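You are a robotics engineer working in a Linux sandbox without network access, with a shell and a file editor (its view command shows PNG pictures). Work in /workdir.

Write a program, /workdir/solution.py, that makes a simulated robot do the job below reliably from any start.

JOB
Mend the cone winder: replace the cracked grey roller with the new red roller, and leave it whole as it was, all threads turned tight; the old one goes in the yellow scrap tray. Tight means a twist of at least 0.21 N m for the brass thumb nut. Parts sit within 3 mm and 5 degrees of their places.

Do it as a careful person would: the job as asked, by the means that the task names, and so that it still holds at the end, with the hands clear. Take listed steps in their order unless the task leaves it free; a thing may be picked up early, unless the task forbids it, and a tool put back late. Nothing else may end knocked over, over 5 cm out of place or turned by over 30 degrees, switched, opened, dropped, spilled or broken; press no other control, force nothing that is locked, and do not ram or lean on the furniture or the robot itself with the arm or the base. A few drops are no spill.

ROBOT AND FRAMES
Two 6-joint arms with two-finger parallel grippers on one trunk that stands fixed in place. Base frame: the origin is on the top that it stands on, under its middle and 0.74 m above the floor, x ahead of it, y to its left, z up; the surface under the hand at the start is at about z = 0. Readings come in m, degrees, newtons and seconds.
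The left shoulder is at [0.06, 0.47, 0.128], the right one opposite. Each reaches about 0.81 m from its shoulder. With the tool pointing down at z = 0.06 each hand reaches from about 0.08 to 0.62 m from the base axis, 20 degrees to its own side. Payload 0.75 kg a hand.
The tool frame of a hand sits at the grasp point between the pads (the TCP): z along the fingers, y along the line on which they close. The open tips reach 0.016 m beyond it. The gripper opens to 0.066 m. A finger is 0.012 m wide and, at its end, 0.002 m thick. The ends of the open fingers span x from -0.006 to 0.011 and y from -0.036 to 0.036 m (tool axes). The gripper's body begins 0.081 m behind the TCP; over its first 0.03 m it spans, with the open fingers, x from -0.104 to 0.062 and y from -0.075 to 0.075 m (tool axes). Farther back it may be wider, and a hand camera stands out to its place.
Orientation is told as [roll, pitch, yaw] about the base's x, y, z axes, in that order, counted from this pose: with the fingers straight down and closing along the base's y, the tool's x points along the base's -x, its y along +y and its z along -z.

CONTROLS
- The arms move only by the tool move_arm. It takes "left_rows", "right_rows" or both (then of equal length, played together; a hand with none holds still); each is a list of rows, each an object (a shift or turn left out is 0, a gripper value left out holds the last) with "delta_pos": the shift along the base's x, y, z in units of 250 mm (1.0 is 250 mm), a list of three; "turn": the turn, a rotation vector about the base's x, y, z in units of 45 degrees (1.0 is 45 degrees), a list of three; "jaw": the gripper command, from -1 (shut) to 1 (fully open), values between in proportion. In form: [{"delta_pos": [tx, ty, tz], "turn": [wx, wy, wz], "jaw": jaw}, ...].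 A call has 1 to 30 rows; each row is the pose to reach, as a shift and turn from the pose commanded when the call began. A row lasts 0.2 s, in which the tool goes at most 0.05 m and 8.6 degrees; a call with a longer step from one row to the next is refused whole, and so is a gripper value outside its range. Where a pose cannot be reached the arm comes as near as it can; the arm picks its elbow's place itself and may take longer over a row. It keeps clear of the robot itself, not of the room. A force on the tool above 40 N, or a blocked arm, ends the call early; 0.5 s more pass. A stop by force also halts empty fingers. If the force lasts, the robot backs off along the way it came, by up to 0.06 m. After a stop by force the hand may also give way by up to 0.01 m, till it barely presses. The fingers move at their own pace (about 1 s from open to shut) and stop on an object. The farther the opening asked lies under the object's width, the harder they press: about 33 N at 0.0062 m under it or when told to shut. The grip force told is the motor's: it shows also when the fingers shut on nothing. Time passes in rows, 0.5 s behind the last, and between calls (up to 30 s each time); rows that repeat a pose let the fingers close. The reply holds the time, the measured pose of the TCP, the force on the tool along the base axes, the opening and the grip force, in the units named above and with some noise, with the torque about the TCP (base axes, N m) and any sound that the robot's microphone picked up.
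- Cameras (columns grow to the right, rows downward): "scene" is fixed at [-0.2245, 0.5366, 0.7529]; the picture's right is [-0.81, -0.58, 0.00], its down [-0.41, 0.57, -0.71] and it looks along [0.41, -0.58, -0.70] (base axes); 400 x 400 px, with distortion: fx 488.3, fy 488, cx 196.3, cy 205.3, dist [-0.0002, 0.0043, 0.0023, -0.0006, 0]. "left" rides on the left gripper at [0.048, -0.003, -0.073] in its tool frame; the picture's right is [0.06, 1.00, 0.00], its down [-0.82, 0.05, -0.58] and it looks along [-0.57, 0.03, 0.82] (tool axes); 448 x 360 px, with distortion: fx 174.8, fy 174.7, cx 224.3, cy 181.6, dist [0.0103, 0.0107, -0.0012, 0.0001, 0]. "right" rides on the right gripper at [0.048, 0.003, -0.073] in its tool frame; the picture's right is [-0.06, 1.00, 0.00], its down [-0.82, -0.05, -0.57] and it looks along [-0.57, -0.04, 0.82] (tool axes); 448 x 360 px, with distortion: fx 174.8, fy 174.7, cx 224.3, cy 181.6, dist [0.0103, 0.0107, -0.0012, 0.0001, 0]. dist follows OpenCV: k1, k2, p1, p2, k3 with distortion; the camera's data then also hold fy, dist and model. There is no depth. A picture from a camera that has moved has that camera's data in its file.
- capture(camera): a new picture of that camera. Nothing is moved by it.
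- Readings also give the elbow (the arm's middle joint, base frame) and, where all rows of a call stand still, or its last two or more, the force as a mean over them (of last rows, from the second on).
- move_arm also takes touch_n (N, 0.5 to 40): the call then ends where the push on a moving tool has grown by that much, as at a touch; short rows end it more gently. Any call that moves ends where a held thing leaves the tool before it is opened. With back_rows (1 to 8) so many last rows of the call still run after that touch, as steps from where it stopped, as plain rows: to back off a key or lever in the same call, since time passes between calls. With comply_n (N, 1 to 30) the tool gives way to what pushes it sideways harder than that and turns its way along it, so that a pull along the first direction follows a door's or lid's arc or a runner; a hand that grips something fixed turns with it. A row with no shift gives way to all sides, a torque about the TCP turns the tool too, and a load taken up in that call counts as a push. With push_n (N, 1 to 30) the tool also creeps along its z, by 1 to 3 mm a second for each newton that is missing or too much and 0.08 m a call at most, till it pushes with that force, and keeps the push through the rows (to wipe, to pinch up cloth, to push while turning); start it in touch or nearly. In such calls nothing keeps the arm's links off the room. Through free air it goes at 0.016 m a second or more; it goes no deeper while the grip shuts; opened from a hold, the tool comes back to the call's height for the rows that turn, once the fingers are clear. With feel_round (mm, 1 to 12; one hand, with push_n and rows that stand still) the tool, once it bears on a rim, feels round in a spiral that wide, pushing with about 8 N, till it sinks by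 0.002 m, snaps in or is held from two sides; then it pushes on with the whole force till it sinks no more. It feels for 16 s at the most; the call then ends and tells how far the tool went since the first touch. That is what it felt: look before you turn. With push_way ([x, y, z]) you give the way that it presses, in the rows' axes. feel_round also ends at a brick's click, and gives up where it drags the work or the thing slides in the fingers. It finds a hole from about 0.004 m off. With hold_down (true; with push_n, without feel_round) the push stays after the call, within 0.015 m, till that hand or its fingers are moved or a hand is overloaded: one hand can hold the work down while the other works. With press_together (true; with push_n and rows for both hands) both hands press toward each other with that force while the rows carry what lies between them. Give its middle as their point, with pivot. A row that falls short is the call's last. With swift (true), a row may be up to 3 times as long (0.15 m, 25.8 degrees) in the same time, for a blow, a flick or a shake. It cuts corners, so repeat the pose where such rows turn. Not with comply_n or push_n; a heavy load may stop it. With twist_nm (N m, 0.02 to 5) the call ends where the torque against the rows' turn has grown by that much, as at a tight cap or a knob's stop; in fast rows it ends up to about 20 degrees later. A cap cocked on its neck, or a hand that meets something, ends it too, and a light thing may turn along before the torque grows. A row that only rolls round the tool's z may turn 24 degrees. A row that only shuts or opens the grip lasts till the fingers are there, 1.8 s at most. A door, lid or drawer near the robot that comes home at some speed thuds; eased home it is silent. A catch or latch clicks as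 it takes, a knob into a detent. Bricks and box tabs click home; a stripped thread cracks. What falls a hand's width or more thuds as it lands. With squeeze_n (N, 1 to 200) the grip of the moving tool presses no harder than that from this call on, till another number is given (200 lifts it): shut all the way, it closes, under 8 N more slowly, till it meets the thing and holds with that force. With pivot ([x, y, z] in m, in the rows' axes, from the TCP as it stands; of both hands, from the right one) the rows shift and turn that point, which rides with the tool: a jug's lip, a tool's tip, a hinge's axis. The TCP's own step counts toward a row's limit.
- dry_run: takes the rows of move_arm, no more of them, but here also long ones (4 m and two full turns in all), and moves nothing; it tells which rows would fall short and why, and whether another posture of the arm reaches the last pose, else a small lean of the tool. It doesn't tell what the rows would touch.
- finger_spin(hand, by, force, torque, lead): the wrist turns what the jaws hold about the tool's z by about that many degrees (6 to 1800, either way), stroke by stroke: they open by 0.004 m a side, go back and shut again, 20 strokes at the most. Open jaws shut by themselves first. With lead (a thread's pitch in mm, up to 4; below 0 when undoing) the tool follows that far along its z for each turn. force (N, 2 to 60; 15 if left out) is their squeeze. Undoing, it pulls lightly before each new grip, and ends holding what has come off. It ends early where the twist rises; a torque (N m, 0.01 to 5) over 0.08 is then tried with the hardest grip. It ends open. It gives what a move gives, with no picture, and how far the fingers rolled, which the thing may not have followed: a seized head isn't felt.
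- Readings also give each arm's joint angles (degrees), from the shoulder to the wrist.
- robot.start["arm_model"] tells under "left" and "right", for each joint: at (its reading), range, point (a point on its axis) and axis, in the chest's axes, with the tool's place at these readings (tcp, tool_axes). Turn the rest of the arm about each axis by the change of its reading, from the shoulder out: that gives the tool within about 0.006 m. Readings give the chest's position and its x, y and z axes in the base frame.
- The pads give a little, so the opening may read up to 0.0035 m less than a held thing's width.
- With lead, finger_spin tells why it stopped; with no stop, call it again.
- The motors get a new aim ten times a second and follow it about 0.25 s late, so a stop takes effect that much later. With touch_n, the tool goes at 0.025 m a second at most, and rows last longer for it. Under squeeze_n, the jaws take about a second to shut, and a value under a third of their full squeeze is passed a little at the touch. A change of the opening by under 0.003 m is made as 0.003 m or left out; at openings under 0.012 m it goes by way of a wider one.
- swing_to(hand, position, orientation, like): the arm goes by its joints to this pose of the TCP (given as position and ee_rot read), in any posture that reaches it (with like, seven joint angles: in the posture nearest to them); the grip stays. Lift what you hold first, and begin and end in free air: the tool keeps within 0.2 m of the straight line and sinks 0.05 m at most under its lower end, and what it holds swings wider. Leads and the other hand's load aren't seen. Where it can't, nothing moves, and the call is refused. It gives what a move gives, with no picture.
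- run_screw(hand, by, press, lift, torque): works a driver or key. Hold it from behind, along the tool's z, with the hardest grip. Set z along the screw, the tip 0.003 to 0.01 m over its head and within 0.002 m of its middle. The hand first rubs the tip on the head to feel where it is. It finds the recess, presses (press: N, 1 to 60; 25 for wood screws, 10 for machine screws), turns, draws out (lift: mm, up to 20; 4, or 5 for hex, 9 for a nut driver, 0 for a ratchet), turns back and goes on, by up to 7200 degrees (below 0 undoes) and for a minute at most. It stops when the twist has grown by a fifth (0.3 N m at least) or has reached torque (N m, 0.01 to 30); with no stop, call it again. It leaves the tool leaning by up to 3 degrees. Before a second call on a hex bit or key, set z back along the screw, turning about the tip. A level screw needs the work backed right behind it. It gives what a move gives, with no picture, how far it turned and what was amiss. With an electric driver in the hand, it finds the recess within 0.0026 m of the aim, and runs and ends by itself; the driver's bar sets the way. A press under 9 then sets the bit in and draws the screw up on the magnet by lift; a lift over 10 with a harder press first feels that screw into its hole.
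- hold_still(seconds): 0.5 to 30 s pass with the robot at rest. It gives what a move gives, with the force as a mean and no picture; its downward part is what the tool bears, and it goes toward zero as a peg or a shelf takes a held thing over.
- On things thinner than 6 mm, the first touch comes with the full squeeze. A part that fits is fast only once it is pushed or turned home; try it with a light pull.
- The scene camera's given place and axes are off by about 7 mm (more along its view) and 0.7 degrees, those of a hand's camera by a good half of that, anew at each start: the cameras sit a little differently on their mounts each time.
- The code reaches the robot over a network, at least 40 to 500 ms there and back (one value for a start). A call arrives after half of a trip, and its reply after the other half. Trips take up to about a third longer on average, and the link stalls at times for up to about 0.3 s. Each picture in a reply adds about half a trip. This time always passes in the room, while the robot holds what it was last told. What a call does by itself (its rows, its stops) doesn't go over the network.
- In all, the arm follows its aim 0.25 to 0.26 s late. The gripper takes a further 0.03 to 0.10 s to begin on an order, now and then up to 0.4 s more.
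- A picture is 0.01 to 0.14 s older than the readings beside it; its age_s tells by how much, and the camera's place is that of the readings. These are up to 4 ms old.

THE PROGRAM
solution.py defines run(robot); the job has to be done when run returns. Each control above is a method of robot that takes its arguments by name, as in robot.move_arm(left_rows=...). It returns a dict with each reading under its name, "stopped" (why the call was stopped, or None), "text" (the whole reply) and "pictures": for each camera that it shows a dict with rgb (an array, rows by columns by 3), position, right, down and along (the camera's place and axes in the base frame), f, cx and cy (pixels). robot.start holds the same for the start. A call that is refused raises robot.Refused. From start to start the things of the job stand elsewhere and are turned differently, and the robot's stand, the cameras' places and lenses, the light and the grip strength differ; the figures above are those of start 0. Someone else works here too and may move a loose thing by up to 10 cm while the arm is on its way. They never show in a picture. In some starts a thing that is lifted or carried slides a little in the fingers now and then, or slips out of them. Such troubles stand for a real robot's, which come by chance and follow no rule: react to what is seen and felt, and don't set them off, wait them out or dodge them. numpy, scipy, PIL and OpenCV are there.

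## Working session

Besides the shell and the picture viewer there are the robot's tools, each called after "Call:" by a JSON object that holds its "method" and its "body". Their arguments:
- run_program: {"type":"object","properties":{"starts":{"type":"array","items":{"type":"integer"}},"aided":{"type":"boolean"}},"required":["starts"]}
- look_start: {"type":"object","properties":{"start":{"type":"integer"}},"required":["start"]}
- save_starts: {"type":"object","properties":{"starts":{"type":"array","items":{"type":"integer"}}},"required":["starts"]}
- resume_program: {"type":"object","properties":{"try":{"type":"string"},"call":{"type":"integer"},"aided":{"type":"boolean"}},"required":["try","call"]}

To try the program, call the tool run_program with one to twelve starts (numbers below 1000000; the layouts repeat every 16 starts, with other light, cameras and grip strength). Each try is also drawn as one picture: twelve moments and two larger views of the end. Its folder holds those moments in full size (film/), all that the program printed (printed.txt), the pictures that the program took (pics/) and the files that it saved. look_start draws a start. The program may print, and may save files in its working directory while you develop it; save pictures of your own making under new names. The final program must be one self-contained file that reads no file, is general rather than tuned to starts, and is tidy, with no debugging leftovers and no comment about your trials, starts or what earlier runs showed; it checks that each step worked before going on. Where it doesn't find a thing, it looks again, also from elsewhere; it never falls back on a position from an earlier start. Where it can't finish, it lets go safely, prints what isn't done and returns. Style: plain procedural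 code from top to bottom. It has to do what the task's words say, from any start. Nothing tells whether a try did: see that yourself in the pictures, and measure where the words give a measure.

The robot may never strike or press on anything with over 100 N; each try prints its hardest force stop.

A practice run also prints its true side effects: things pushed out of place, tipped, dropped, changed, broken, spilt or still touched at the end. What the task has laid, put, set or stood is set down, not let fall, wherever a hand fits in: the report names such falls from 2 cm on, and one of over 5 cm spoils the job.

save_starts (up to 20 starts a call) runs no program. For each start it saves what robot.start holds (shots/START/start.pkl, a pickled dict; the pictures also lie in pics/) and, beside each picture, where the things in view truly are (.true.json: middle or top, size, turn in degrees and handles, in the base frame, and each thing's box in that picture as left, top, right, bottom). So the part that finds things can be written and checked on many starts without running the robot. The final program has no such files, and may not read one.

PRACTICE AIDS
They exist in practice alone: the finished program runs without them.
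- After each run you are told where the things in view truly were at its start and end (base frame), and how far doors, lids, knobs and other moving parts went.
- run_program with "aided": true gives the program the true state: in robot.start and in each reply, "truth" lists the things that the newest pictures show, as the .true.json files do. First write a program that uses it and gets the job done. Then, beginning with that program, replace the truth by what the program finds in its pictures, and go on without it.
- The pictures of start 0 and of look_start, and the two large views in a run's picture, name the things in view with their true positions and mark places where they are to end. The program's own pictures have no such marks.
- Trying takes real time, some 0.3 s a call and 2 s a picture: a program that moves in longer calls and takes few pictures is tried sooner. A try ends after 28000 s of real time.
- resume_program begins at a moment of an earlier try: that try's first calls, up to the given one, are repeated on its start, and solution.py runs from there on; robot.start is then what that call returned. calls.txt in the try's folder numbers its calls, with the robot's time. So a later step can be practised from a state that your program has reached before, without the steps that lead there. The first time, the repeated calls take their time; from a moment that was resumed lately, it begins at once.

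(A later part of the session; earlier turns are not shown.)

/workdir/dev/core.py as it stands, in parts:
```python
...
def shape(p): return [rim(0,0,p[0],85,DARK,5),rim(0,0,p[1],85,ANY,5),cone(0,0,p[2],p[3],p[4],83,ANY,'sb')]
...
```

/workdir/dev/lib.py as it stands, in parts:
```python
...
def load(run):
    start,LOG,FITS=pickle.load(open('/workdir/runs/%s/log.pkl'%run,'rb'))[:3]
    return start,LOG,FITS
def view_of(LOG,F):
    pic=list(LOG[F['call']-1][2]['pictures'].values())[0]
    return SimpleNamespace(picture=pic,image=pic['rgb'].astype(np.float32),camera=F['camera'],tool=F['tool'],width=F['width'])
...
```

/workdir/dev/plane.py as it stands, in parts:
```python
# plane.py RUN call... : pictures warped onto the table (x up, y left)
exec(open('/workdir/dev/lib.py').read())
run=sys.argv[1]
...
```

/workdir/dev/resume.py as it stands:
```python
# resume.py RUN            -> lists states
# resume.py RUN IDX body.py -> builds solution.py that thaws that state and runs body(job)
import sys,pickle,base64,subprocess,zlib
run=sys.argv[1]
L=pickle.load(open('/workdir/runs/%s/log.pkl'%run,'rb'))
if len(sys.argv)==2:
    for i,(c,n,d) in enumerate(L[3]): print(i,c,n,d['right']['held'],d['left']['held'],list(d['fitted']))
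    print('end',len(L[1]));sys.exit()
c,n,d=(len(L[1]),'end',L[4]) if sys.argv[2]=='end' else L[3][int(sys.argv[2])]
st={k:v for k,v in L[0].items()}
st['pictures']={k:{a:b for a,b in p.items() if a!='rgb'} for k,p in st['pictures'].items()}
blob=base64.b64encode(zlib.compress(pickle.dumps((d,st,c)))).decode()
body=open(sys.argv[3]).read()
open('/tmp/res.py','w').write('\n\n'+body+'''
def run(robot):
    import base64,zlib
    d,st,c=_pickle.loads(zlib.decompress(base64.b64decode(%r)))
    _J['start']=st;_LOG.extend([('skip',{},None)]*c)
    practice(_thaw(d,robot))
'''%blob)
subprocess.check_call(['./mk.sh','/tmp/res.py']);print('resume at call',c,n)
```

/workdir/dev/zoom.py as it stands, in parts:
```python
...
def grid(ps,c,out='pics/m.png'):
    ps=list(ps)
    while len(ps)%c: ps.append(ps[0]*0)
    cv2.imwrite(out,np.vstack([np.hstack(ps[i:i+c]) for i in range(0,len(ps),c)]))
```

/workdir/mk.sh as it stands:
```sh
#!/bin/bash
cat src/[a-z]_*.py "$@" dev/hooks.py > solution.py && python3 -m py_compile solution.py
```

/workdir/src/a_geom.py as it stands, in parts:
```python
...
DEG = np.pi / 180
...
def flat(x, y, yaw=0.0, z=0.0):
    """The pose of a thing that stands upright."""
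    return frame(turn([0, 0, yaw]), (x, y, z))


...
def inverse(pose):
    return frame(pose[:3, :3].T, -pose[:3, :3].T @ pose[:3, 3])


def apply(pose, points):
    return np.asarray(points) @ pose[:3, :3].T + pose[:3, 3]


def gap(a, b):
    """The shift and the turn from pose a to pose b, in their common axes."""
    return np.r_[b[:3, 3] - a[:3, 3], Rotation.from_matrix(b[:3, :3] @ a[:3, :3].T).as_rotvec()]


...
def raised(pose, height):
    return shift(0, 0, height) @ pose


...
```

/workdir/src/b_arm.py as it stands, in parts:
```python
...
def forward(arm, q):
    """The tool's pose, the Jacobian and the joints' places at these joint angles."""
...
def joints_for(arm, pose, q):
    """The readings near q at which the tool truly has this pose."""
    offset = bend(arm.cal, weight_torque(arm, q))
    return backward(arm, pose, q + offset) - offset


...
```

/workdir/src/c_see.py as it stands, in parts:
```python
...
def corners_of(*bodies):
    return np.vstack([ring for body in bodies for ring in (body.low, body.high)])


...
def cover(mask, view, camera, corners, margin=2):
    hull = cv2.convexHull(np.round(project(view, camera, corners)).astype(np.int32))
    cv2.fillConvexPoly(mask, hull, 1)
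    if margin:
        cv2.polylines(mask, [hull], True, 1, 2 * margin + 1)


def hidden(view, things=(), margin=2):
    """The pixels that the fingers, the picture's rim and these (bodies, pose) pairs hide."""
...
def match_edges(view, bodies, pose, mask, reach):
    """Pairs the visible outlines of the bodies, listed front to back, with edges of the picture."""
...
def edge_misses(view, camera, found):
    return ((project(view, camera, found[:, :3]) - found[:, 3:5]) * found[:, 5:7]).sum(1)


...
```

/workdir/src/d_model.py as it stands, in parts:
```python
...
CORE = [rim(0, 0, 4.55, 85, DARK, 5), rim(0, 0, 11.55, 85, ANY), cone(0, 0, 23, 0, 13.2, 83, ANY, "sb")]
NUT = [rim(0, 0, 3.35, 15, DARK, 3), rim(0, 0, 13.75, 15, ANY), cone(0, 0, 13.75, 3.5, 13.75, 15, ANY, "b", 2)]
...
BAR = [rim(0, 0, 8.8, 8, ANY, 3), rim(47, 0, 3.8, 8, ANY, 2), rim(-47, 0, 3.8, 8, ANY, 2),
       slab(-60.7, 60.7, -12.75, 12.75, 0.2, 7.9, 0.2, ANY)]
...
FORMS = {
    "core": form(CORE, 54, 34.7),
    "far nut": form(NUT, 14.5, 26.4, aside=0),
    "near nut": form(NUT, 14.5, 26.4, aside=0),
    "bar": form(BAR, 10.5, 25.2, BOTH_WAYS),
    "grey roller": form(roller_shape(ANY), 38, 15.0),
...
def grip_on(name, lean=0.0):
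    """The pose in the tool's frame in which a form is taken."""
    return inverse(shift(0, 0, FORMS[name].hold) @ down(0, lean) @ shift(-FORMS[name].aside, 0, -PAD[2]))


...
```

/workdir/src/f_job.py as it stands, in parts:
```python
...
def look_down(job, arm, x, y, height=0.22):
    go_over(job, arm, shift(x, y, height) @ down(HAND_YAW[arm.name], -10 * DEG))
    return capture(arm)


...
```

Call:
{"method": "run_program", "body": {"starts": [0,4,7,9]}}

```text
start 0: the program ran to its end; ended at 1501 s after 817 calls; force stops 0; side effects: none; picture: runs/022_start0/film.png
truly, at the start (base frame, m): blue winder base middle [0.163, 0.037, 0.052], turned -79.0 degrees; crank wheel middle [0.155, 0.082, 0.043], turned -79.0 degrees; new red roller middle [0.213, -0.262, 0.03], turned -116.0 degrees; bridge bar middle [0.169, 0.01, 0.044], turned -79.0 degrees; cream winding core middle [0.169, 0.01, 0.099], turned -79.0 degrees; brass thumb nut middle [0.122, 0.002, 0.055], turned -79.0 degrees; brass thumb nut middle [0.215, 0.019, 0.055], turned -79.0 degrees; cracked grey roller middle [0.169, 0.01, 0.042], turned -79.0 degrees; scrap top [0.16, 0.291, 0.004], turned -92.0 degrees; cone winder leaflet middle [0.43, -0.08, 0.133], turned -85.0 degrees; spares board middle [0.213, -0.262, 0.003], turned -116.0 degrees; yellow scrap tray middle [0.16, 0.291, 0.013], turned -92.0 degrees
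truly, at the end (base frame, m): blue winder base middle [0.163, 0.036, 0.052], turned -79.0 degrees; crank wheel middle [0.154, 0.08, 0.043], turned -79.0 degrees; new red roller middle [0.168, 0.009, 0.042], turned -104.0 degrees; bridge bar middle [0.201, -0.533, 0.004], turned 1.0 degrees; cream winding core middle [0.362, -0.57, 0.043], turned -89.0 degrees; brass thumb nut middle [0.327, -0.458, 0.008], turned -112.0 degrees; brass thumb nut middle [0.266, -0.458, 0.008], turned -110.0 degrees; cracked grey roller middle [0.161, 0.291, 0.028], turned 32.0 degrees; scrap top [0.16, 0.291, 0.004], turned -92.0 degrees; yellow scrap tray middle [0.16, 0.291, 0.013], turned -92.0 degrees; spares board middle [0.213, -0.262, 0.003], turned -116.0 degrees; blue towel middle [0.29, 0.566, 0.026], its own corners [[0.234, 0.48, 0.009], [0.267, 0.535, 0.001], [0.325, 0.65, 0.001], [0.23, 0.53, 0.014]], 16% lying open; cone winder leaflet middle [0.43, -0.08, 0.133], turned -85.0 degrees
m and 0.0 degrees)
 803   !! move_arm t=1478.8 stopped=None right hand out of reach, approached as far as the arm can: row 3 (row 3: the arm would meet the robot's body; short by 0.005 m and 0.0 degrees)
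 804   !! move_arm t=1479.9 stopped=None right hand out of reach, approached as far as the arm can: row 2 (row 2: the arm would meet the robot's body; short by 0.004 m and 0.0 degrees)
 805   !! move_arm t=1481.0 stopped=None right hand out of reach, approached as far as the arm can: row 2 (row 2: the arm would meet the robot's body; short by 0.004 m and 0.0 degrees)
 806   !! move_arm t=1482.1 stopped=None right hand out of reach, approached as far as the arm can: row 2 (row 2: the arm would meet the robot's body; short by 0.004 m and 0.0 degrees)
 807   !! move_arm t=1483.2 stopped=None right hand out of reach, approached as far as the arm can: row 2 (row 2: the arm would meet the robot's body; short by 0.004 m and 0.0 degrees)
 808   !! move_arm t=1484.4 stopped=None right hand out of reach, approached as far as the arm can: row 2 (row 2: the arm would meet the robot's body; short by 0.004 m and 0.0 degrees)
 809   !! move_arm t=1485.5 stopped=None right hand out of reach, approached as far as the arm can: row 2 (row 2: the arm would meet the robot's body; short by 0.004 m and 0.0 degrees)
 810   !! move_arm t=1486.6 stopped=None right hand out of reach, approached as far as the arm can: row 2 (row 2: the arm would meet the robot's body; short by 0.004 m and 0.0 degrees)
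 811   !! move_arm t=1487.7 stopped=None right hand out of reach, approached as far as the arm can: row 2 (row 2: the arm would meet the robot's body; short by 0.005 m and 0.0 degrees)
 812   !! move_arm t=1488.8 stopped=None right hand out of reach, approached as far as the arm can: row 2 (row 2: the arm would meet the robot's body; short by 0.004 m and 0.0 degrees)
 813   !! move_arm t=1490.0 stopped=None right hand out of reach, approached as far as the arm can: row 2 (row 2: the arm would meet the robot's body; short by 0.004 m and 0.0 degrees)
 814   !! move_arm t=1491.1 stopped=None right hand out of reach, approached as far as the arm can: row 2 (row 2: the arm would meet the robot's body; short by 0.004 m and 0.0 degrees)
 814   XX take_from_table: the hand did not get down to the bar
Trouble: the hand did not get down to the bar.
Not done: put the bar back; screw the far nut tight; screw the near nut tight; put the cone core back; take the hand away.
cpu 20.6 calls 817 pics 94

start 4: the program ran to its end; ended at 2354 s after 1120 calls; force stops 0; side effects: none; picture: runs/022_start4/film.png
truly, at the start (base frame, m): blue winder base middle [0.18, 0.004, 0.052], turned -93.0 degrees; crank wheel middle [0.182, 0.049, 0.043], turned -93.0 degrees; new red roller middle [0.122, -0.272, 0.03], turned -127.0 degrees; bridge bar middle [0.178, -0.024, 0.044], turned -93.0 degrees; cream winding core middle [0.178, -0.024, 0.099], turned -93.0 degrees; brass thumb nut middle [0.131, -0.021, 0.055], turned -93.0 degrees; brass thumb nut middle [0.225, -0.026, 0.055], turned -93.0 degrees; cracked grey roller middle [0.178, -0.024, 0.042], turned -93.0 degrees; scrap top [0.156, 0.265, 0.004], turned -122.0 degrees; cone winder leaflet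 middle [0.438, -0.068, 0.133], turned -99.0 degrees; yellow scrap tray middle [0.156, 0.265, 0.013], turned -122.0 degrees; spares board middle [0.122, -0.272, 0.003], turned -127.0 degrees
truly, at the end (base frame, m): blue winder base middle [0.178, -0.003, 0.052], turned -93.0 degrees; crank wheel middle [0.181, 0.042, 0.043], turned -94.0 degrees; new red roller middle [0.177, -0.03, 0.042], turned -130.0 degrees; bridge bar middle [0.176, -0.03, 0.044], turned -93.0 degrees; cream winding core middle [0.176, -0.031, 0.099], turned -95.0 degrees; brass thumb nut middle [0.13, -0.028, 0.055], turned 131.0 degrees; brass thumb nut middle [0.224, -0.033, 0.055], turned 128.0 degrees; cracked grey roller middle [0.156, 0.267, 0.028], turned 3.0 degrees; scrap top [0.156, 0.265, 0.004], turned -122.0 degrees; yellow scrap tray middle [0.156, 0.265, 0.013], turned -122.0 degrees; spares board middle [0.122, -0.272, 0.003], turned -127.0 degrees; blue towel middle [0.29, 0.566, 0.026], its own corners [[0.234, 0.48, 0.009], [0.267, 0.535, 0.001], [0.325, 0.65, 0.001], [0.23, 0.53, 0.014]], 16% lying open; cone winder leaflet middle [0.438, -0.068, 0.133], turned -99.0 degrees
The far nut is tight: the wrist read 0.41 N m.
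The near nut is tight: the wrist read 0.39 N m.
The winder is mended.
cpu 25.1 calls 1120 pics 133

start 7: the program ran to its end; ended at 2400 s after 1113 calls; force stops 0; side effects: none; picture: runs/022_start7/film.png
truly, at the start (base frame, m): blue winder base middle [0.169, -0.115, 0.052], turned -109.0 degrees; crank wheel middle [0.184, -0.072, 0.043], turned -109.0 degrees; new red roller middle [0.204, -0.368, 0.03], turned -69.0 degrees; bridge bar middle [0.16, -0.141, 0.044], turned -109.0 degrees; cream winding core middle [0.16, -0.141, 0.099], turned -109.0 degrees; brass thumb nut middle [0.116, -0.125, 0.055], turned -109.0 degrees; brass thumb nut middle [0.205, -0.156, 0.055], turned -109.0 degrees; cracked grey roller middle [0.16, -0.141, 0.042], turned -109.0 degrees; scrap top [0.158, 0.228, 0.004], turned -114.0 degrees; blue towel middle [0.29, 0.466, 0.026], its own corners [[0.234, 0.38, 0.009], [0.267, 0.435, 0.001], [0.325, 0.55, 0.001], [0.23, 0.43, 0.014]], 16% lying open; spares board middle [0.204, -0.368, 0.003], turned -69.0 degrees; cone winder leaflet middle [0.435, -0.155, 0.133], turned -97.0 degrees; yellow scrap tray middle [0.158, 0.228, 0.013], turned -114.0 degrees
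truly, at the end (base frame, m): blue winder base middle [0.169, -0.119, 0.052], turned -109.0 degrees; crank wheel middle [0.183, -0.077, 0.043], turned -109.0 degrees; new red roller middle [0.159, -0.145, 0.042], turned -86.0 degrees; bridge bar middle [0.159, -0.145, 0.044], turned -109.0 degrees; cream winding core middle [0.159, -0.145, 0.099], turned -109.0 degrees; brass thumb nut middle [0.115, -0.13, 0.055], turned 116.0 degrees; brass thumb nut middle [0.204, -0.161, 0.055], turned 116.0 degrees; cracked grey roller middle [0.158, 0.231, 0.028], turned -4.0 degrees; scrap top [0.158, 0.228, 0.004], turned -114.0 degrees; spares board middle [0.204, -0.368, 0.003], turned -69.0 degrees; blue towel middle [0.29, 0.466, 0.026], its own corners [[0.234, 0.38, 0.009], [0.267, 0.435, 0.001], [0.325, 0.55, 0.001], [0.23, 0.43, 0.014]], 16% lying open; yellow scrap tray middle [0.158, 0.228, 0.013], turned -114.0 degrees; cone winder leaflet middle [0.435, -0.155, 0.133], turned -97.0 degrees
The far nut is tight: the wrist read 0.47 N m.
The near nut is tight: the wrist read 0.41 N m.
The winder is mended.
cpu 25.8 calls 1113 pics 134

start 9: the program ran to its end; ended at 1088 s after 524 calls; force stops 0; side effects: none; picture: runs/022_start9/film.png
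truly, at the start (base frame, m): blue winder base middle [0.188, 0.035, 0.052], turned -85.0 degrees; crank wheel middle [0.184, 0.08, 0.043], turned -85.0 degrees; new red roller middle [0.108, -0.241, 0.03], turned -69.0 degrees; bridge bar middle [0.19, 0.008, 0.044], turned -85.0 degrees; cream winding core middle [0.19, 0.008, 0.099], turned -85.0 degrees; brass thumb nut middle [0.144, 0.004, 0.055], turned -85.0 degrees; brass thumb nut middle [0.237, 0.012, 0.055], turned -85.0 degrees; cracked grey roller middle [0.19, 0.008, 0.042], turned -85.0 degrees; scrap top [0.141, 0.266, 0.004], turned -65.0 degrees; cone winder leaflet middle [0.43, -0.029, 0.133], turned -104.0 degrees; yellow scrap tray middle [0.141, 0.266, 0.013], turned -65.0 degrees; spares board middle [0.108, -0.241, 0.003], turned -69.0 degrees; blue towel middle [0.29, 0.566, 0.026], its own corners [[0.234, 0.48, 0.009], [0.267, 0.535, 0.001], [0.325, 0.65, 0.001], [0.23, 0.53, 0.014]], 16% lying open
truly, at the end (base frame, m): blue winder base middle [0.187, 0.033, 0.052], turned -85.0 degrees; crank wheel middle [0.183, 0.078, 0.043], turned -85.0 degrees; new red roller middle [0.108, -0.241, 0.03], turned -69.0 degrees; bridge bar middle [0.19, 0.006, 0.044], turned -85.0 degrees; cream winding core middle [0.356, -0.564, 0.043], turned -89.0 degrees; brass thumb nut middle [0.05, 0.033, 0.008], turned -173.0 degrees; brass thumb nut middle [0.26, -0.454, 0.008], turned -109.0 degrees; cracked grey roller middle [0.189, 0.006, 0.042], turned -85.0 degrees; scrap top [0.141, 0.266, 0.004], turned -65.0 degrees; yellow scrap tray middle [0.141, 0.266, 0.013], turned -65.0 degrees; spares board middle [0.108, -0.241, 0.003], turned -69.0 degrees; blue towel middle [0.29, 0.566,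 0.026], its own corners [[0.234, 0.48, 0.009], [0.267, 0.535, 0.001], [0.325, 0.65, 0.001], [0.23, 0.53, 0.014]], 16% lying open; cone winder leaflet middle [0.43, -0.029, 0.133], turned -104.0 degrees
 422   !! move_arm t=867.2 stopped=stopped in row 7 (right hand): the held thing left the tool; the commanded pose is now the measured one stopped in row 7 (right hand): the held thing left the tool; 
 422   XX set_down: the near nut slipped
Trouble: the near nut slipped.
 444    XX locate: the near nut is not to be seen
Trouble: the near nut is not to be seen.
 462    XX locate: the near nut is not to be seen
Trouble: the near nut is not to be seen.
 480    XX locate: the near nut is not to be seen
Trouble: the near nut is not to be seen.
 495     !! move_arm t=1024.8 stopped=None right hand out of reach, approached as far as the arm can: row 3 (row 3: the arm would meet the robot's body; short by 0.004 m and 0.0 degrees)
 497     !! move_arm t=1026.1 stopped=None right hand out of reach, approached as far as the arm can: row 1 (row 1: the arm would meet the robot's body; short by 0.003 m and 0.0 degrees)
 504    XX locate: the near nut is not to be seen
Trouble: the near nut is not to be seen.
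 522    XX locate: the near nut is not to be seen
Trouble: the near nut is not to be seen.
Not done: unscrew the near nut; take off the bar; calibrate the left arm; put the grey roller in the tray; fit the red roller; put the bar back; screw the far nut tight; screw the near nut tight; put the cone core back; take the hand away.
cpu 19.5 calls 524 pics 78
```

```bash
cd /workdir && grep -n "loose\|spots\|XX\|close_in\|locate" runs/022_start0/trace.txt | cut -c1-250 | head -40; grep -m3 '!!' runs/022_start0/trace.txt | cut -c1-300; echo; sed -n '/XX set_down/,$p' runs/022_start9/trace.txt | cut -c1-250 | head -50
```

```text
4:  22  choose_spots 
5:  27  spots {'far nut': array([ 0.27, -0.46]), 'near nut': array([ 0.33, -0.46]), 'bar': array([ 0.26, -0.56]), 'core': array([ 0.36, -0.57]), 'turning': array([ 0.47, -0.61])}
141: 535   locate ['red roller']
142: 537    loose [('red roller', [214.0, -265.0, 5.0], 1)] best ['f84 0.84/61 z5', 'f89 0.22/11 z-2', 'f94 0.51/21 z4']
143: 537    close_in ['red roller', 'red roller']
144: 540     loose [('red roller', [215.0, -264.0, 6.0], 1)] best ['f99 0.91/89 z6', 'f104 0.22/18 z-4', 'f109 0.42/30 z-2']
145: 542     loose [('red roller', [215.0, -264.0, 7.0], 0)] best ['f114 0.91/106 z7', 'f119 0.21/20 z-3', 'f124 0.29/24 z-6']
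164: 583   locate ['bar']
165: 587    loose [('bar', [260.0, -560.0, -1.0], 90)] best ['f140 0.84/119 z-1']
166: 587    close_in ['bar', 'bar']
167: 590     loose [('bar', [260.0, -560.0, 0.0], 90)] best ['f145 0.85/178 z0']
168: 592     loose [] best ['f154 0.18/48 z0']
169: 595    loose [('bar', [200.0, -533.0, -3.0], 90), ('bar', [200.0, -533.0, -3.0], 90)] best ['f156 0.95/100 z-3']
170: 595    close_in ['bar', 'bar']
172: 598     loose [('bar', [201.0, -534.0, 0.0], 90), ('bar', [201.0, -551.0, 3.0], 90)] best ['f160 0.94/179 z0']
174: 600     loose [('bar', [201.0, -534.0, -0.0], 90), ('bar', [201.0, -546.0, 1.0], 90)] best ['f165 0.93/199 z-0']
202: 626   XX take_from_table: the hand did not get down to the bar
206: 626   locate ['bar']
207: 629    loose [('bar', [201.0, -534.0, -1.0], 90), ('bar', [201.0, -522.0, 2.0], 90)] best ['f170 0.96/135 z-1']
208: 629    close_in ['bar', 'bar']
210: 632     loose [('bar', [201.0, -534.0, -0.0], 90)] best ['f175 0.97/179 z-0']
212: 634     loose [('bar', [201.0, -534.0, 0.0], 90), ('bar', [201.0, -551.0, 2.0], 90)] best ['f180 0.96/197 z0']
243: 664   XX take_from_table: the hand did not get down to the bar
247: 664   locate ['bar']
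248: 667    loose [('bar', [201.0, -534.0, -1.0], 91)] best ['f185 0.95/134 z-1']
249: 667    close_in ['bar', 'bar']
251: 670     loose [('bar', [201.0, -534.0, 0.0], 90), ('bar', [201.0, -551.0, 2.0], 90)] best ['f190 0.96/179 z0']
253: 672     loose [('bar', [201.0, -534.0, 0.0], 90), ('bar', [201.0, -544.0, 1.0], 90)] best ['f195 0.94/192 z0']
283: 701   XX take_from_table: the hand did not get down to the bar
287: 701   locate ['bar']
288: 704    loose [('bar', [201.0, -534.0, -0.0], 90)] best ['f200 0.94/133 z-0']
289: 704    close_in ['bar', 'bar']
291: 707     loose [('bar', [201.0, -534.0, 0.0], 90)] best ['f205 0.96/177 z0']
293: 709     loose [('bar', [201.0, -534.0, 0.0], 90), ('bar', [201.0, -545.0, 2.0], 90)] best ['f210 0.94/192 z0']
324: 739   XX take_from_table: the hand did not get down to the bar
328: 739   locate ['bar']
329: 742    loose [('bar', [201.0, -533.0, -0.0], 91), ('bar', [201.0, -522.0, 5.0], 91)] best ['f215 0.94/134 z-0']
330: 742    close_in ['bar', 'bar']
332: 745     loose [('bar', [201.0, -534.0, -0.0], 90)] best ['f220 0.95/175 z-0']
334: 747     loose [('bar', [201.0, -534.0, 1.0], 90), ('bar', [201.0, -552.0, 2.0], 90)] best ['f225 0.94/192 z1']
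 597     !! move_arm t=1233.0 stopped=None right hand out of reach, approached as far as the arm can: row 4 (row 4: the arm would meet the robot's body; short by 0.007 m and 0.0 degrees)
 599     !! move_arm t=1234.9 stopped=None right hand out of reach, approached as far as the arm can: row 4 (row 4: the arm would meet the robot's body; short by 0.013 m and 0.0 degrees)
 601   !! move_arm t=1236.5 stopped=None right hand out of reach, approached as far as the arm can: row 2 (row 2: the arm would meet the robot's body; short by 0.004 m and 0.0 degrees)

 422   XX set_down: the near nut slipped
 422 recover ['near nut']
 425  look f47 0.85/214 W [206.6 0.4 -0.0 | 0.3 0.2 -85.9]
 427  look f48 0.87/231 W [206.6 0.6 0.1 | 0.2 0.2 -85.9]
 427  seat near nut f51 0.39/27 False
 427 park ['near nut']
 427  take_from_table ['near nut']
 427   locate ['near nut']
 429    loose [('nut on its rim', [171.0, -33.0, 7.0], -177), ('nut on its rim', [177.0, -64.0, 8.0], 3)] best ['f52 0.35/12 z-3', 'f57 0.31/14 z-2', 'f65 0.88/28 z7']
 429    close_in ['near nut', 'nut on its rim']
 429    close_in ['near nut', 'nut on its rim']
 432     loose [] best ['f69 0.44/27 z0', 'f72 0.29/26 z-2', 'f81 0.47/28 z29']
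 435    loose [] best ['f82 0.50/15 z-2', 'f87 0.58/22 z1', 'f92 0.67/12 z3']
 437    loose [] best ['f97 0.21/12 z5', 'f102 0.17/13 z6', 'f107 0.81/17 z6']
 439    loose [] best ['f112 0.59/17 z1', 'f118 0.38/27 z-3', 'f122 0.36/10 z-0']
 441    loose [] best ['f127 0.41/15 z4', 'f132 0.37/17 z3', 'f137 0.20/7 z-1']
 444    loose [] best ['f142 0.76/28 z-5', 'f147 0.52/25 z-3', 'f152 0.37/10 z1']
 444    XX locate: the near nut is not to be seen
 444 recover ['near nut']
 444 park ['near nut']
 444  take_from_table ['near nut']
 444   locate ['near nut']
 447    loose [('nut on its rim', [171.0, -32.0, 6.0], -177), ('nut on its rim', [177.0, -64.0, 7.0], 3)] best ['f157 0.35/15 z-6', 'f162 0.32/14 z-3', 'f169 0.91/29 z6']
 447    close_in ['near nut', 'nut on its rim']
 447    close_in ['near nut', 'nut on its rim']
 450     loose [] best ['f174 0.41/26 z6', 'f179 0.30/29 z18', 'f182 0.32/12 z1']
 453    loose [] best ['f187 0.45/13 z-2', 'f192 0.56/20 z-1', 'f197 0.53/9 z3']
 455    loose [] best ['f202 0.19/11 z4', 'f207 0.18/13 z5', 'f212 0.65/11 z1']
 457    loose [] best ['f217 0.72/21 z1', 'f222 0.61/23 z1', 'f227 0.36/10 z-2']
 459    loose [] best ['f232 0.38/14 z4', 'f237 0.38/17 z4', 'f242 0.39/12 z0']
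 462    loose [] best ['f247 0.76/28 z-6', 'f252 0.52/25 z-3', 'f257 0.56/15 z-3']
 462    XX locate: the near nut is not to be seen
 462 recover ['near nut']
 462 park ['near nut']
 462  take_from_table ['near nut']
 462   locate ['near nut']
 465    loose [('nut on its rim', [171.0, -33.0, 7.0], -177), ('nut on its rim', [177.0, -64.0, 7.0], 3)] best ['f262 0.25/13 z5', 'f267 0.27/18 z2', 'f275 0.88/28 z7']
 465    close_in ['near nut', 'nut on its rim']
 465    close_in ['near nut', 'nut on its rim']
 468     loose [] best ['f277 0.15/12 z23', 'f284 0.37/30 z8', 'f287 0.26/10 z-5']
 471    loose [] best ['f292 0.50/15 z-2', 'f297 0.51/19 z-1', 'f302 0.59/10 z3']
 473    loose [] best ['f307 0.19/11 z4', 'f312 0.16/12 z6', 'f317 0.71/12 z-0']
 475    loose [] best ['f322 0.55/16 z1', 'f327 0.54/20 z-2', 'f332 0.43/12 z-2']
 477    loose [] best ['f337 0.41/14 z5', 'f342 0.33/15 z3', 'f347 0.63/12 z7']
 480    loose [] best ['f352 0.76/28 z-5', 'f357 0.56/27 z-3', 'f362 0.33/9 z1']
 480    XX locate: the near nut is not to be seen
 480 recover ['near nut']
 480 park ['near nut']
 480  take_from_table ['near nut']
 480   locate ['near nut']
```

View /workdir/runs/022_start9/film.png

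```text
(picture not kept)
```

```bash
cd /workdir && cat dev/zoom.py | head -20; cat > dev/pic.py <<'EOF'
# pic.py RUN call... : raw pictures (turned 180) side by side
exec(open('/workdir/dev/lib.py').read())
st,LOG,F=load(sys.argv[1]);ps=[]
for c in map(int,sys.argv[2:]):
    while LOG[c-1][0]!='capture': c+=1
    im=np.ascontiguousarray(list(LOG[c-1][2]['pictures'].values())[0]['rgb'][::-1,::-1,::-1]);cv2.putText(im,str(c),(3,14),0,0.5,(255,0,255));ps.append(im)
grid(ps,min(3,len(ps)))
EOF
python3 dev/pic.py 022_start9 429 432 435 437 439 441; grep -rn "dry_run" dev/*.py | head -3
```

```text
import numpy as np, cv2
def zoom(rgb,box,s=6,gamma=1.0,step=10,pts=None):
    x0,y0,x1,y1=box
    im=(255*(rgb[y0:y1,x0:x1]/255.)**gamma).astype(np.uint8)[:,:,::-1]
    im=cv2.resize(im,None,fx=s,fy=s,interpolation=cv2.INTER_CUBIC)
    if step:
      for x in range(-(-x0//step)*step,x1,step):
        X=int((x-x0+.5)*s);cv2.line(im,(X,0),(X,6),(255,0,255));cv2.putText(im,str(x),(X-8,16),0,0.33,(255,0,255))
      for y in range(-(-y0//step)*step,y1,step):
        Y=int((y-y0+.5)*s);cv2.line(im,(0,Y),(6,Y),(255,0,255));cv2.putText(im,str(y),(8,Y+4),0,0.33,(255,0,255))
    for P,c in (pts or []):
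        for u,v in P:
            if np.isfinite(u) and abs(u)<2000 and abs(v)<2000: cv2.circle(im,(int(((u-x0+.5)*s-.5)*4),int(((v-y0+.5)*s-.5)*4)),4,c,-1,cv2.LINE_AA,2)
    return im
def grid(ps,c,out='pics/m.png'):
    ps=list(ps)
    while len(ps)%c: ps.append(ps[0]*0)
    cv2.imwrite(out,np.vstack([np.hstack(ps[i:i+c]) for i in range(0,len(ps),c)]))
dev/hooks.py:16:            if (r.get('stopped') or extra) and n!='dry_run': _say('!! %s t=%s stopped=%s %s'%(n,r.get('clock'),r.get('stopped'),' | '.join(extra)[:300]))
```

View /workdir/pics/m.png

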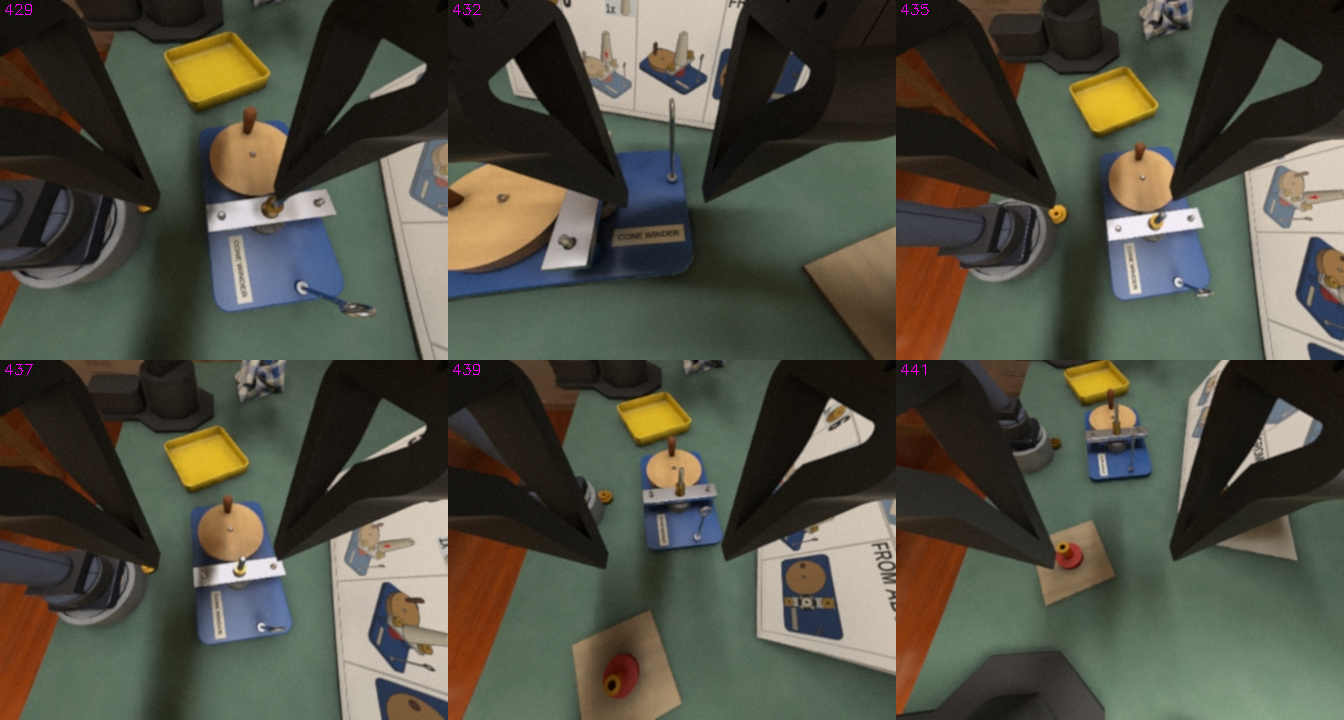

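```bash
cd /workdir && cat > /tmp/b.py <<'EOF'
def practice(job):
    arm=job.right
    def dry(goal):
        origin=forward(arm,arm.aim)[0];rows=[]
        for g in (raised(goal,0.1),goal):
            step=gap(origin,forward(arm,joints_for(arm,g,arm.q))[0])
            rows.append({"delta_pos": list(step[:3] / 0.25), "turn": list(step[3:] / (45 * DEG)), "jaw": arm.jaw})
        return arm.robot.dry_run(right_rows=rows)
    arm.jaw=0.3
    look_down(job,arm,0.18,-0.05)
    r=dry(flat(0.067,0.026,30*DEG)@inverse(grip_on('upturned nut')));print({k:v for k,v in r.items() if k!='pictures'})
    r=dry(flat(0.167,-0.126,30*DEG)@inverse(grip_on('upturned nut')));print({k:v for k,v in r.items() if k!='pictures'})
    import re
    def row(x,y,yaws,leans):
        for lean in leans:
            out=[]
            for yaw in yaws:
                t=dry(flat(x,y,yaw*DEG)@inverse(grip_on('upturned nut',lean*DEG)))['text']
                m=re.findall(r'short by ([0-9.]+) m',t);out.append('%4d'%(1e3*max(map(float,m))) if m else '   .')
            print((x,y),'lean %3d'%lean,''.join(out))
    yaws=range(-30,151,30)
    row(0.067,0.026,yaws,(0,-15,-30,15,30))
    row(0.085,-0.03,yaws,(0,-15,-30,15))
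    row(0.05,-0.07,yaws,(0,-15,-30,15))
    look_down(job,arm,0.25,-0.45)
    row(0.2,-0.533,yaws,(0,-15,-30,15))
    row(0.17,-0.4,yaws,(0,-15,-30,15))
EOF
python3 dev/resume.py 022_start9 end /tmp/b.py
```

```text
resume at call 524 end
```

Call:
{"method": "resume_program", "body": {"try": "022_start9", "call": 524}}

```text
start 9: the program ran to its end; ended at 1125 s after 154 calls; force stops 0; side effects: none; picture: runs/023_start9/film.png
truly, at the start (base frame, m): blue winder base middle [0.188, 0.035, 0.052], turned -85.0 degrees; crank wheel middle [0.184, 0.08, 0.043], turned -85.0 degrees; new red roller middle [0.108, -0.241, 0.03], turned -69.0 degrees; bridge bar middle [0.19, 0.008, 0.044], turned -85.0 degrees; cream winding core middle [0.19, 0.008, 0.099], turned -85.0 degrees; brass thumb nut middle [0.144, 0.004, 0.055], turned -85.0 degrees; brass thumb nut middle [0.237, 0.012, 0.055], turned -85.0 degrees; cracked grey roller middle [0.19, 0.008, 0.042], turned -85.0 degrees; scrap top [0.141, 0.266, 0.004], turned -65.0 degrees; cone winder leaflet middle [0.43, -0.029, 0.133], turned -104.0 degrees; yellow scrap tray middle [0.141, 0.266, 0.013], turned -65.0 degrees; spares board middle [0.108, -0.241, 0.003], turned -69.0 degrees; blue towel middle [0.29, 0.566, 0.026], its own corners [[0.234, 0.48, 0.009], [0.267, 0.535, 0.001], [0.325, 0.65, 0.001], [0.23, 0.53, 0.014]], 16% lying open
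truly, at the end (base frame, m): blue winder base middle [0.187, 0.033, 0.052], turned -85.0 degrees; crank wheel middle [0.183, 0.078, 0.043], turned -85.0 degrees; new red roller middle [0.108, -0.241, 0.03], turned -69.0 degrees; bridge bar middle [0.19, 0.006, 0.044], turned -85.0 degrees; cream winding core middle [0.356, -0.564, 0.043], turned -89.0 degrees; brass thumb nut middle [0.05, 0.033, 0.008], turned -173.0 degrees; brass thumb nut middle [0.26, -0.454, 0.008], turned -109.0 degrees; cracked grey roller middle [0.189, 0.006, 0.042], turned -85.0 degrees; scrap top [0.141, 0.266, 0.004], turned -65.0 degrees; yellow scrap tray middle [0.141, 0.266, 0.013], turned -65.0 degrees; blue towel middle [0.29, 0.566, 0.026], its own corners [[0.234, 0.48, 0.009], [0.267, 0.535, 0.001], [0.325, 0.65, 0.001], [0.23, 0.53, 0.014]], 16% lying open; spares board middle [0.108, -0.241, 0.003], turned -69.0 degrees; cone winder leaflet middle [0.43, -0.029, 0.133], turned -104.0 degrees
{'stopped': None, 'text': "right hand would fall short: row 2 (row 2: the arm would meet the robot's body; short by 0.04 m and 0.0 degrees; no clear posture reaches the last pose from here)", 'right hand would fall short': "row 2 (row 2: the arm would meet the robot's body; short by 0.04 m and 0.0 degrees; no clear posture reaches the last pose from here)"}
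{'stopped': None, 'text': 'every row is in reach', 'every row is in reach': ''}
(0.067, 0.026) lean   0   69  38  40  56  93 101  68
(0.067, 0.026) lean -15   60  35  34  39  80   6  99
(0.067, 0.026) lean -30   35  31  28  37  16   8  30
(0.067, 0.026) lean  15   87   6  99  89  99  75  59
(0.067, 0.026) lean  30   11  29   7  19  92  65  38
(0.085, -0.03) lean   0    .   .  23  23  29   5  90
(0.085, -0.03) lean -15    .   .  15  25  53  37  15
(0.085, -0.03) lean -30    .   .   .  25  51   6  18
(0.085, -0.03) lean  15   48  11  40  22  14   .   .
(0.05, -0.07) lean   0    .  15  42  20   .  99  24
(0.05, -0.07) lean -15    .  12  22  71  22   8  46
(0.05, -0.07) lean -30    .   .  25  64  16   9  54
(0.05, -0.07) lean  15    9  34  31   3   .   .   .
(0.2, -0.533) lean   0   16   .  51  66  65  58  21
(0.2, -0.533) lean -15    .   .  38  79  80  73  77
(0.2, -0.533) lean -30    .   .   .  82  85  77  12
(0.2, -0.533) lean  15   38  29  53  56  48  33   .
(0.17, -0.4) lean   0   78  81  81  80  79  82  81
(0.17, -0.4) lean -15   77  79  78  80  80  82  83
(0.17, -0.4) lean -30   75  78  75  79  80  82  84
(0.17, -0.4) lean  15   82  85  78  75  80  79  80
cpu 0.9 calls 678 pics 2
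```

```bash
cd /workdir && cat > dev/hue.py <<'EOF'
exec(open('/workdir/dev/lib.py').read())
def tint(v,bodies,pose):
    m=np.zeros(v.image.shape[:2],np.uint8)
    for b in bodies: cover(m,v,v.camera,apply(pose,corners_of(b)),0)
    m=cv2.erode(m,np.ones((3,3),np.uint8))&(1-hidden(v))
    px=v.image[m>0]
    if len(px)<10: return None
    L=np.log(px+10);h=L-L.mean(1,keepdims=True)
    return np.median(h,0),np.median(np.linalg.norm(h-np.median(h,0),axis=1)),np.median(px.mean(1))
for run in sys.argv[1:]:
    L=pickle.load(open('/workdir/runs/%s/log.pkl'%run,'rb'));LOG,F,ST=L[1:4]
    res={}
    for f in F:
        if f['share']<0.75 or f['count']<35 or f['nb']>4: continue
        st=[s for s in ST if s[0]<f['call']]
        v=view_of(LOG,f)
        for nm,sh in (('core',CORE),('nut',NUT),('bar',BAR),('roller',FORMS['red roller'].shape)):
            if len(sh)!=f['nb']: continue
            found,n=match_edges(v,sh,f['pose'],hidden(v),2)
            if len(found)<20 or (np.abs(edge_misses(v,inverse(f['pose'])@v.camera,found))<0.7).sum()/n<0.7: continue
            t=tint(v,sh,f['pose'])
            if t: res.setdefault(nm,[]).append((f['call'],'H' if f['sigma'][1]<1e-3 and f['sigma'][0]>2e-3 else 'T',t))
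    print(run)
    for nm,l in res.items():
        l=l[::max(1,len(l)//9)]
        print(' ',nm,' '.join('%d%s(%.2f,%.2f|%.2f,%d)'%(c,k,t[0][0]-t[0][1],t[0][1]-t[0][2],t[1],t[2]) for c,k,t in l))
    v=view_of(LOG,F[0]);px=v.image.reshape(-1,3);Lg=np.log(px+10);g=Lg[(Lg[:,1]>Lg[:,0]+0.05)&(Lg[:,1]>Lg[:,2])&(px.mean(1)>50)];m=np.median(g,0);print('  table %.2f %.2f'%(m[0]-m[1],m[1]-m[2]))
EOF
python3 dev/hue.py 022_start4 022_start7 021_start1 021_start3
```

```text
022_start4
  core 44H(0.07,0.11|0.03,167) 58H(0.04,0.07|0.05,240) 65T(0.00,0.02|0.02,251) 1075T(0.01,0.05|0.03,247) 1084H(0.02,0.05|0.05,248) 1088H(0.07,0.11|0.06,205) 1091H(0.07,0.11|0.05,204) 1095H(0.07,0.11|0.04,193) 1100H(0.07,0.11|0.03,182) 1114H(0.07,0.11|0.03,175) 1118T(0.07,0.11|0.04,185)
  nut 219H(0.36,1.03|0.09,54) 403H(0.33,1.03|0.09,60) 656T(0.37,1.04|0.14,39) 672H(0.37,1.08|0.08,58) 736T(0.35,1.04|0.13,54) 832T(0.34,1.03|0.13,50) 857T(0.31,0.98|0.23,52) 881H(0.33,1.03|0.07,72) 900H(0.33,1.04|0.07,61) 978T(0.30,0.95|0.06,83) 1054T(0.37,1.13|0.13,49)
  bar 446H(0.02,0.04|0.03,178) 457T(0.08,0.06|0.04,132) 576T(0.07,0.06|0.04,147) 593H(0.08,0.07|0.03,103) 603H(0.03,0.03|0.05,187) 615H(0.03,0.04|0.03,180) 626H(0.03,0.04|0.05,184) 633H(0.03,0.05|0.04,183) 647H(0.02,0.03|0.04,219)
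  roller 507H(0.08,0.14|0.07,64) 522T(0.98,0.23|0.07,113) 525T(0.94,0.25|0.11,134) 527T(0.99,0.25|0.08,123) 535H(1.01,0.26|0.07,101) 538H(1.00,0.24|0.10,71) 542H(0.99,0.23|0.10,68) 546H(0.99,0.24|0.10,65) 569T(0.98,0.20|0.11,58)
  table -0.15 0.15
022_start7
  core 40H(0.07,0.13|0.05,187) 49H(0.07,0.13|0.04,179) 54H(0.02,0.08|0.08,236) 62T(0.00,0.00|0.00,254) 1073T(0.00,0.00|0.01,254) 1080H(0.02,0.07|0.07,244) 1084H(0.07,0.13|0.04,183) 1087H(0.07,0.13|0.05,175) 1093H(0.07,0.13|0.05,180) 1098H(0.07,0.13|0.04,183) 1104H(0.07,0.13|0.04,189) 1107H(0.07,0.13|0.04,180) 1111T(0.07,0.13|0.04,195)
  nut 221H(0.28,0.95|0.10,113) 411H(0.27,0.97|0.07,114) 680T(0.30,1.01|0.08,55) 700H(0.38,1.06|0.07,25) 735T(0.28,0.99|0.04,109) 817T(0.28,0.99|0.04,113) 863T(0.27,0.99|0.05,113) 886H(0.28,1.00|0.05,100) 906H(0.27,0.97|0.07,119) 998T(0.26,0.96|0.05,126) 1063T(0.26,0.98|0.06,115)
  bar 458H(0.02,0.02|0.02,198) 471T(0.05,0.05|0.02,149) 600T(0.05,0.05|0.01,164) 612H(0.04,0.05|0.02,149) 624H(0.03,0.03|0.03,205) 630H(0.03,0.03|0.02,207) 637H(0.03,0.04|0.03,186) 646H(0.03,0.04|0.02,195) 658H(0.03,0.03|0.02,212) 675T(0.04,0.05|0.03,160)
  roller 528H(0.12,0.22|0.12,54) 545T(0.91,0.25|0.08,134) 548T(1.02,0.29|0.07,109) 550T(1.03,0.29|0.07,109) 562H(1.03,0.28|0.06,114) 565H(1.04,0.25|0.07,86) 568H(1.04,0.25|0.07,82) 573H(1.04,0.25|0.07,83)
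  table -0.15 0.18
021_start1
  core 41H(0.02,0.10|0.02,123) 49H(0.02,0.10|0.02,118) 54H(-0.01,0.05|0.03,179) 62T(-0.01,0.06|0.03,209) 1190T(-0.00,0.01|0.01,252) 1193T(-0.00,0.01|0.01,253) 1195T(-0.01,0.05|0.03,212) 1205H(-0.01,0.05|0.03,192) 1209H(0.02,0.11|0.03,117) 1212H(0.02,0.11|0.03,112) 1219H(0.02,0.11|0.03,118) 1228H(0.02,0.10|0.02,127) 1233T(0.02,0.11|0.03,132)
  nut 78T(0.40,1.14|0.12,30) 225H(0.29,1.04|0.09,58) 416H(0.27,1.01|0.08,63) 684T(0.38,1.06|0.11,25) 716H(0.28,1.02|0.09,63) 834T(0.33,1.02|0.10,26) 908T(0.27,1.05|0.18,52) 943H(0.26,1.00|0.08,70) 999T(0.28,1.04|0.11,39) 1128T(0.34,1.14|0.11,36)
  bar 461H(0.02,0.03|0.04,185) 473T(0.05,0.08|0.03,134) 598T(0.03,0.07|0.02,174) 601T(0.04,0.08|0.02,159) 603T(0.05,0.09|0.03,109) 612H(0.04,0.08|0.05,111) 616H(0.03,0.05|0.06,177) 623H(0.02,0.05|0.05,188) 634H(0.03,0.06|0.06,175) 636H(0.03,0.05|0.06,185) 652H(0.03,0.06|0.07,167) 654H(0.03,0.06|0.07,172) 675T(0.04,0.08|0.08,129)
  roller 521H(0.18,0.30|0.13,53) 540T(1.00,0.26|0.10,76) 542T(0.97,0.26|0.12,73) 554H(0.98,0.24|0.06,79) 557H(0.94,0.24|0.07,47) 560H(0.94,0.25|0.07,48) 575H(0.93,0.24|0.07,49)
  table -0.16 0.20
021_start3
  core 41H(0.02,0.07|0.05,244) 49H(0.00,0.05|0.04,250) 54H(-0.00,0.01|0.01,253) 59T(0.00,0.01|0.01,253) 1087T(0.00,0.00|0.00,254) 1098H(0.00,0.03|0.02,251) 1102H(0.00,0.01|0.01,253) 1105H(0.02,0.05|0.04,245) 1111H(0.02,0.06|0.05,244) 1119H(0.00,0.02|0.02,252) 1124T(0.00,0.05|0.04,250)
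  nut 74T(0.40,1.13|0.11,33) 198T(0.40,1.13|0.12,34) 239T(0.38,1.13|0.10,35) 376T(0.39,1.18|0.09,37) 664T(0.31,1.06|0.08,78) 692H(0.37,1.15|0.07,29) 753T(0.24,0.84|0.20,135) 840T(0.37,1.19|0.09,45) 892H(0.29,1.04|0.17,64) 961T(0.24,0.87|0.15,138) 1078T(0.32,1.08|0.07,71)
  bar 425H(0.02,0.04|0.05,201) 436T(0.05,0.07|0.03,206) 551T(0.03,0.06|0.03,237) 562H(0.05,0.07|0.06,191) 583H(0.05,0.07|0.08,214) 598H(0.05,0.07|0.08,204) 608H(0.05,0.07|0.06,191) 620H(0.06,0.07|0.06,180) 635H(0.06,0.08|0.06,200) 651H(0.05,0.07|0.08,224)
  roller 485H(0.10,0.20|0.09,55) 502T(0.99,0.29|0.08,112) 504T(0.99,0.28|0.07,105) 514H(1.00,0.28|0.05,103) 517H(1.01,0.27|0.06,94) 520H(1.01,0.26|0.06,87) 526H(1.01,0.26|0.06,92) 544T(1.01,0.25|0.08,104)
  table -0.14 0.18
```

```bash
cd /workdir && python3 - <<'EOF'
import pickle,numpy as np
for s in range(16):
    st=pickle.load(open('shots/%d/start.pkl'%s,'rb'));o=[]
    for c in('left','right'):
        px=st['pictures'][c]['rgb'].reshape(-1,3).astype(float);L=np.log(px+10)
        g=L[(L[:,1]>L[:,0]+0.05)&(L[:,1]>L[:,2])&(px.mean(1)>50)];m=np.median(g,0)
        w=L[(px.mean(1)>130)&(px.max(1)<245)&(np.abs(L[:,0]-L[:,1])<0.12)&(np.abs(L[:,2]-L[:,1])<0.25)&(L[:,0]>L[:,1]-0.06)];n=np.median(w,0)
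        o.append('%s table %.2f %.2f white %.2f %.2f'%(c,m[0]-m[1],m[1]-m[2],n[0]-n[1],n[1]-n[2]))
    print(s,' | '.join(o))
EOF
```

```text
0 left table -0.17 0.17 white 0.04 0.08 | right table -0.19 0.19 white 0.05 0.10
1 left table -0.11 0.27 white 0.10 0.16 | right table -0.21 0.16 white 0.07 0.13
2 left table -0.15 0.17 white 0.09 0.13 | right table -0.15 0.18 white 0.09 0.14
3 left table -0.16 0.20 white 0.03 0.07 | right table -0.14 0.18 white 0.06 0.11
4 left table -0.20 0.13 white 0.02 0.04 | right table -0.15 0.15 white 0.07 0.05
5 left table -0.15 0.23 white 0.09 0.15 | right table -0.19 0.17 white 0.03 0.13
6 left table -0.19 0.23 white 0.05 0.11 | right table -0.20 0.15 white 0.05 0.10
7 left table -0.14 0.17 white 0.08 0.08 | right table -0.14 0.16 white 0.08 0.11
8 left table -0.16 0.18 white 0.06 0.10 | right table -0.19 0.18 white 0.05 0.10
9 left table -0.18 0.20 white 0.05 0.12 | right table -0.16 0.16 white 0.07 0.07
10 left table -0.17 0.17 white 0.05 0.08 | right table -0.22 0.15 white 0.02 0.07
11 left table -0.15 0.18 white 0.07 0.09 | right table -0.22 0.14 white 0.04 0.09
12 left table -0.13 0.18 white 0.08 0.09 | right table -0.17 0.17 white 0.06 0.06
13 left table -0.15 0.20 white 0.07 0.09 | right table -0.18 0.11 white 0.03 0.03
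14 left table -0.08 0.26 white -0.04 0.21 | right table -0.12 0.24 white 0.07 0.07
15 left table -0.14 0.20 white 0.07 0.06 | right table -0.13 0.19 white 0.10 0.08
```

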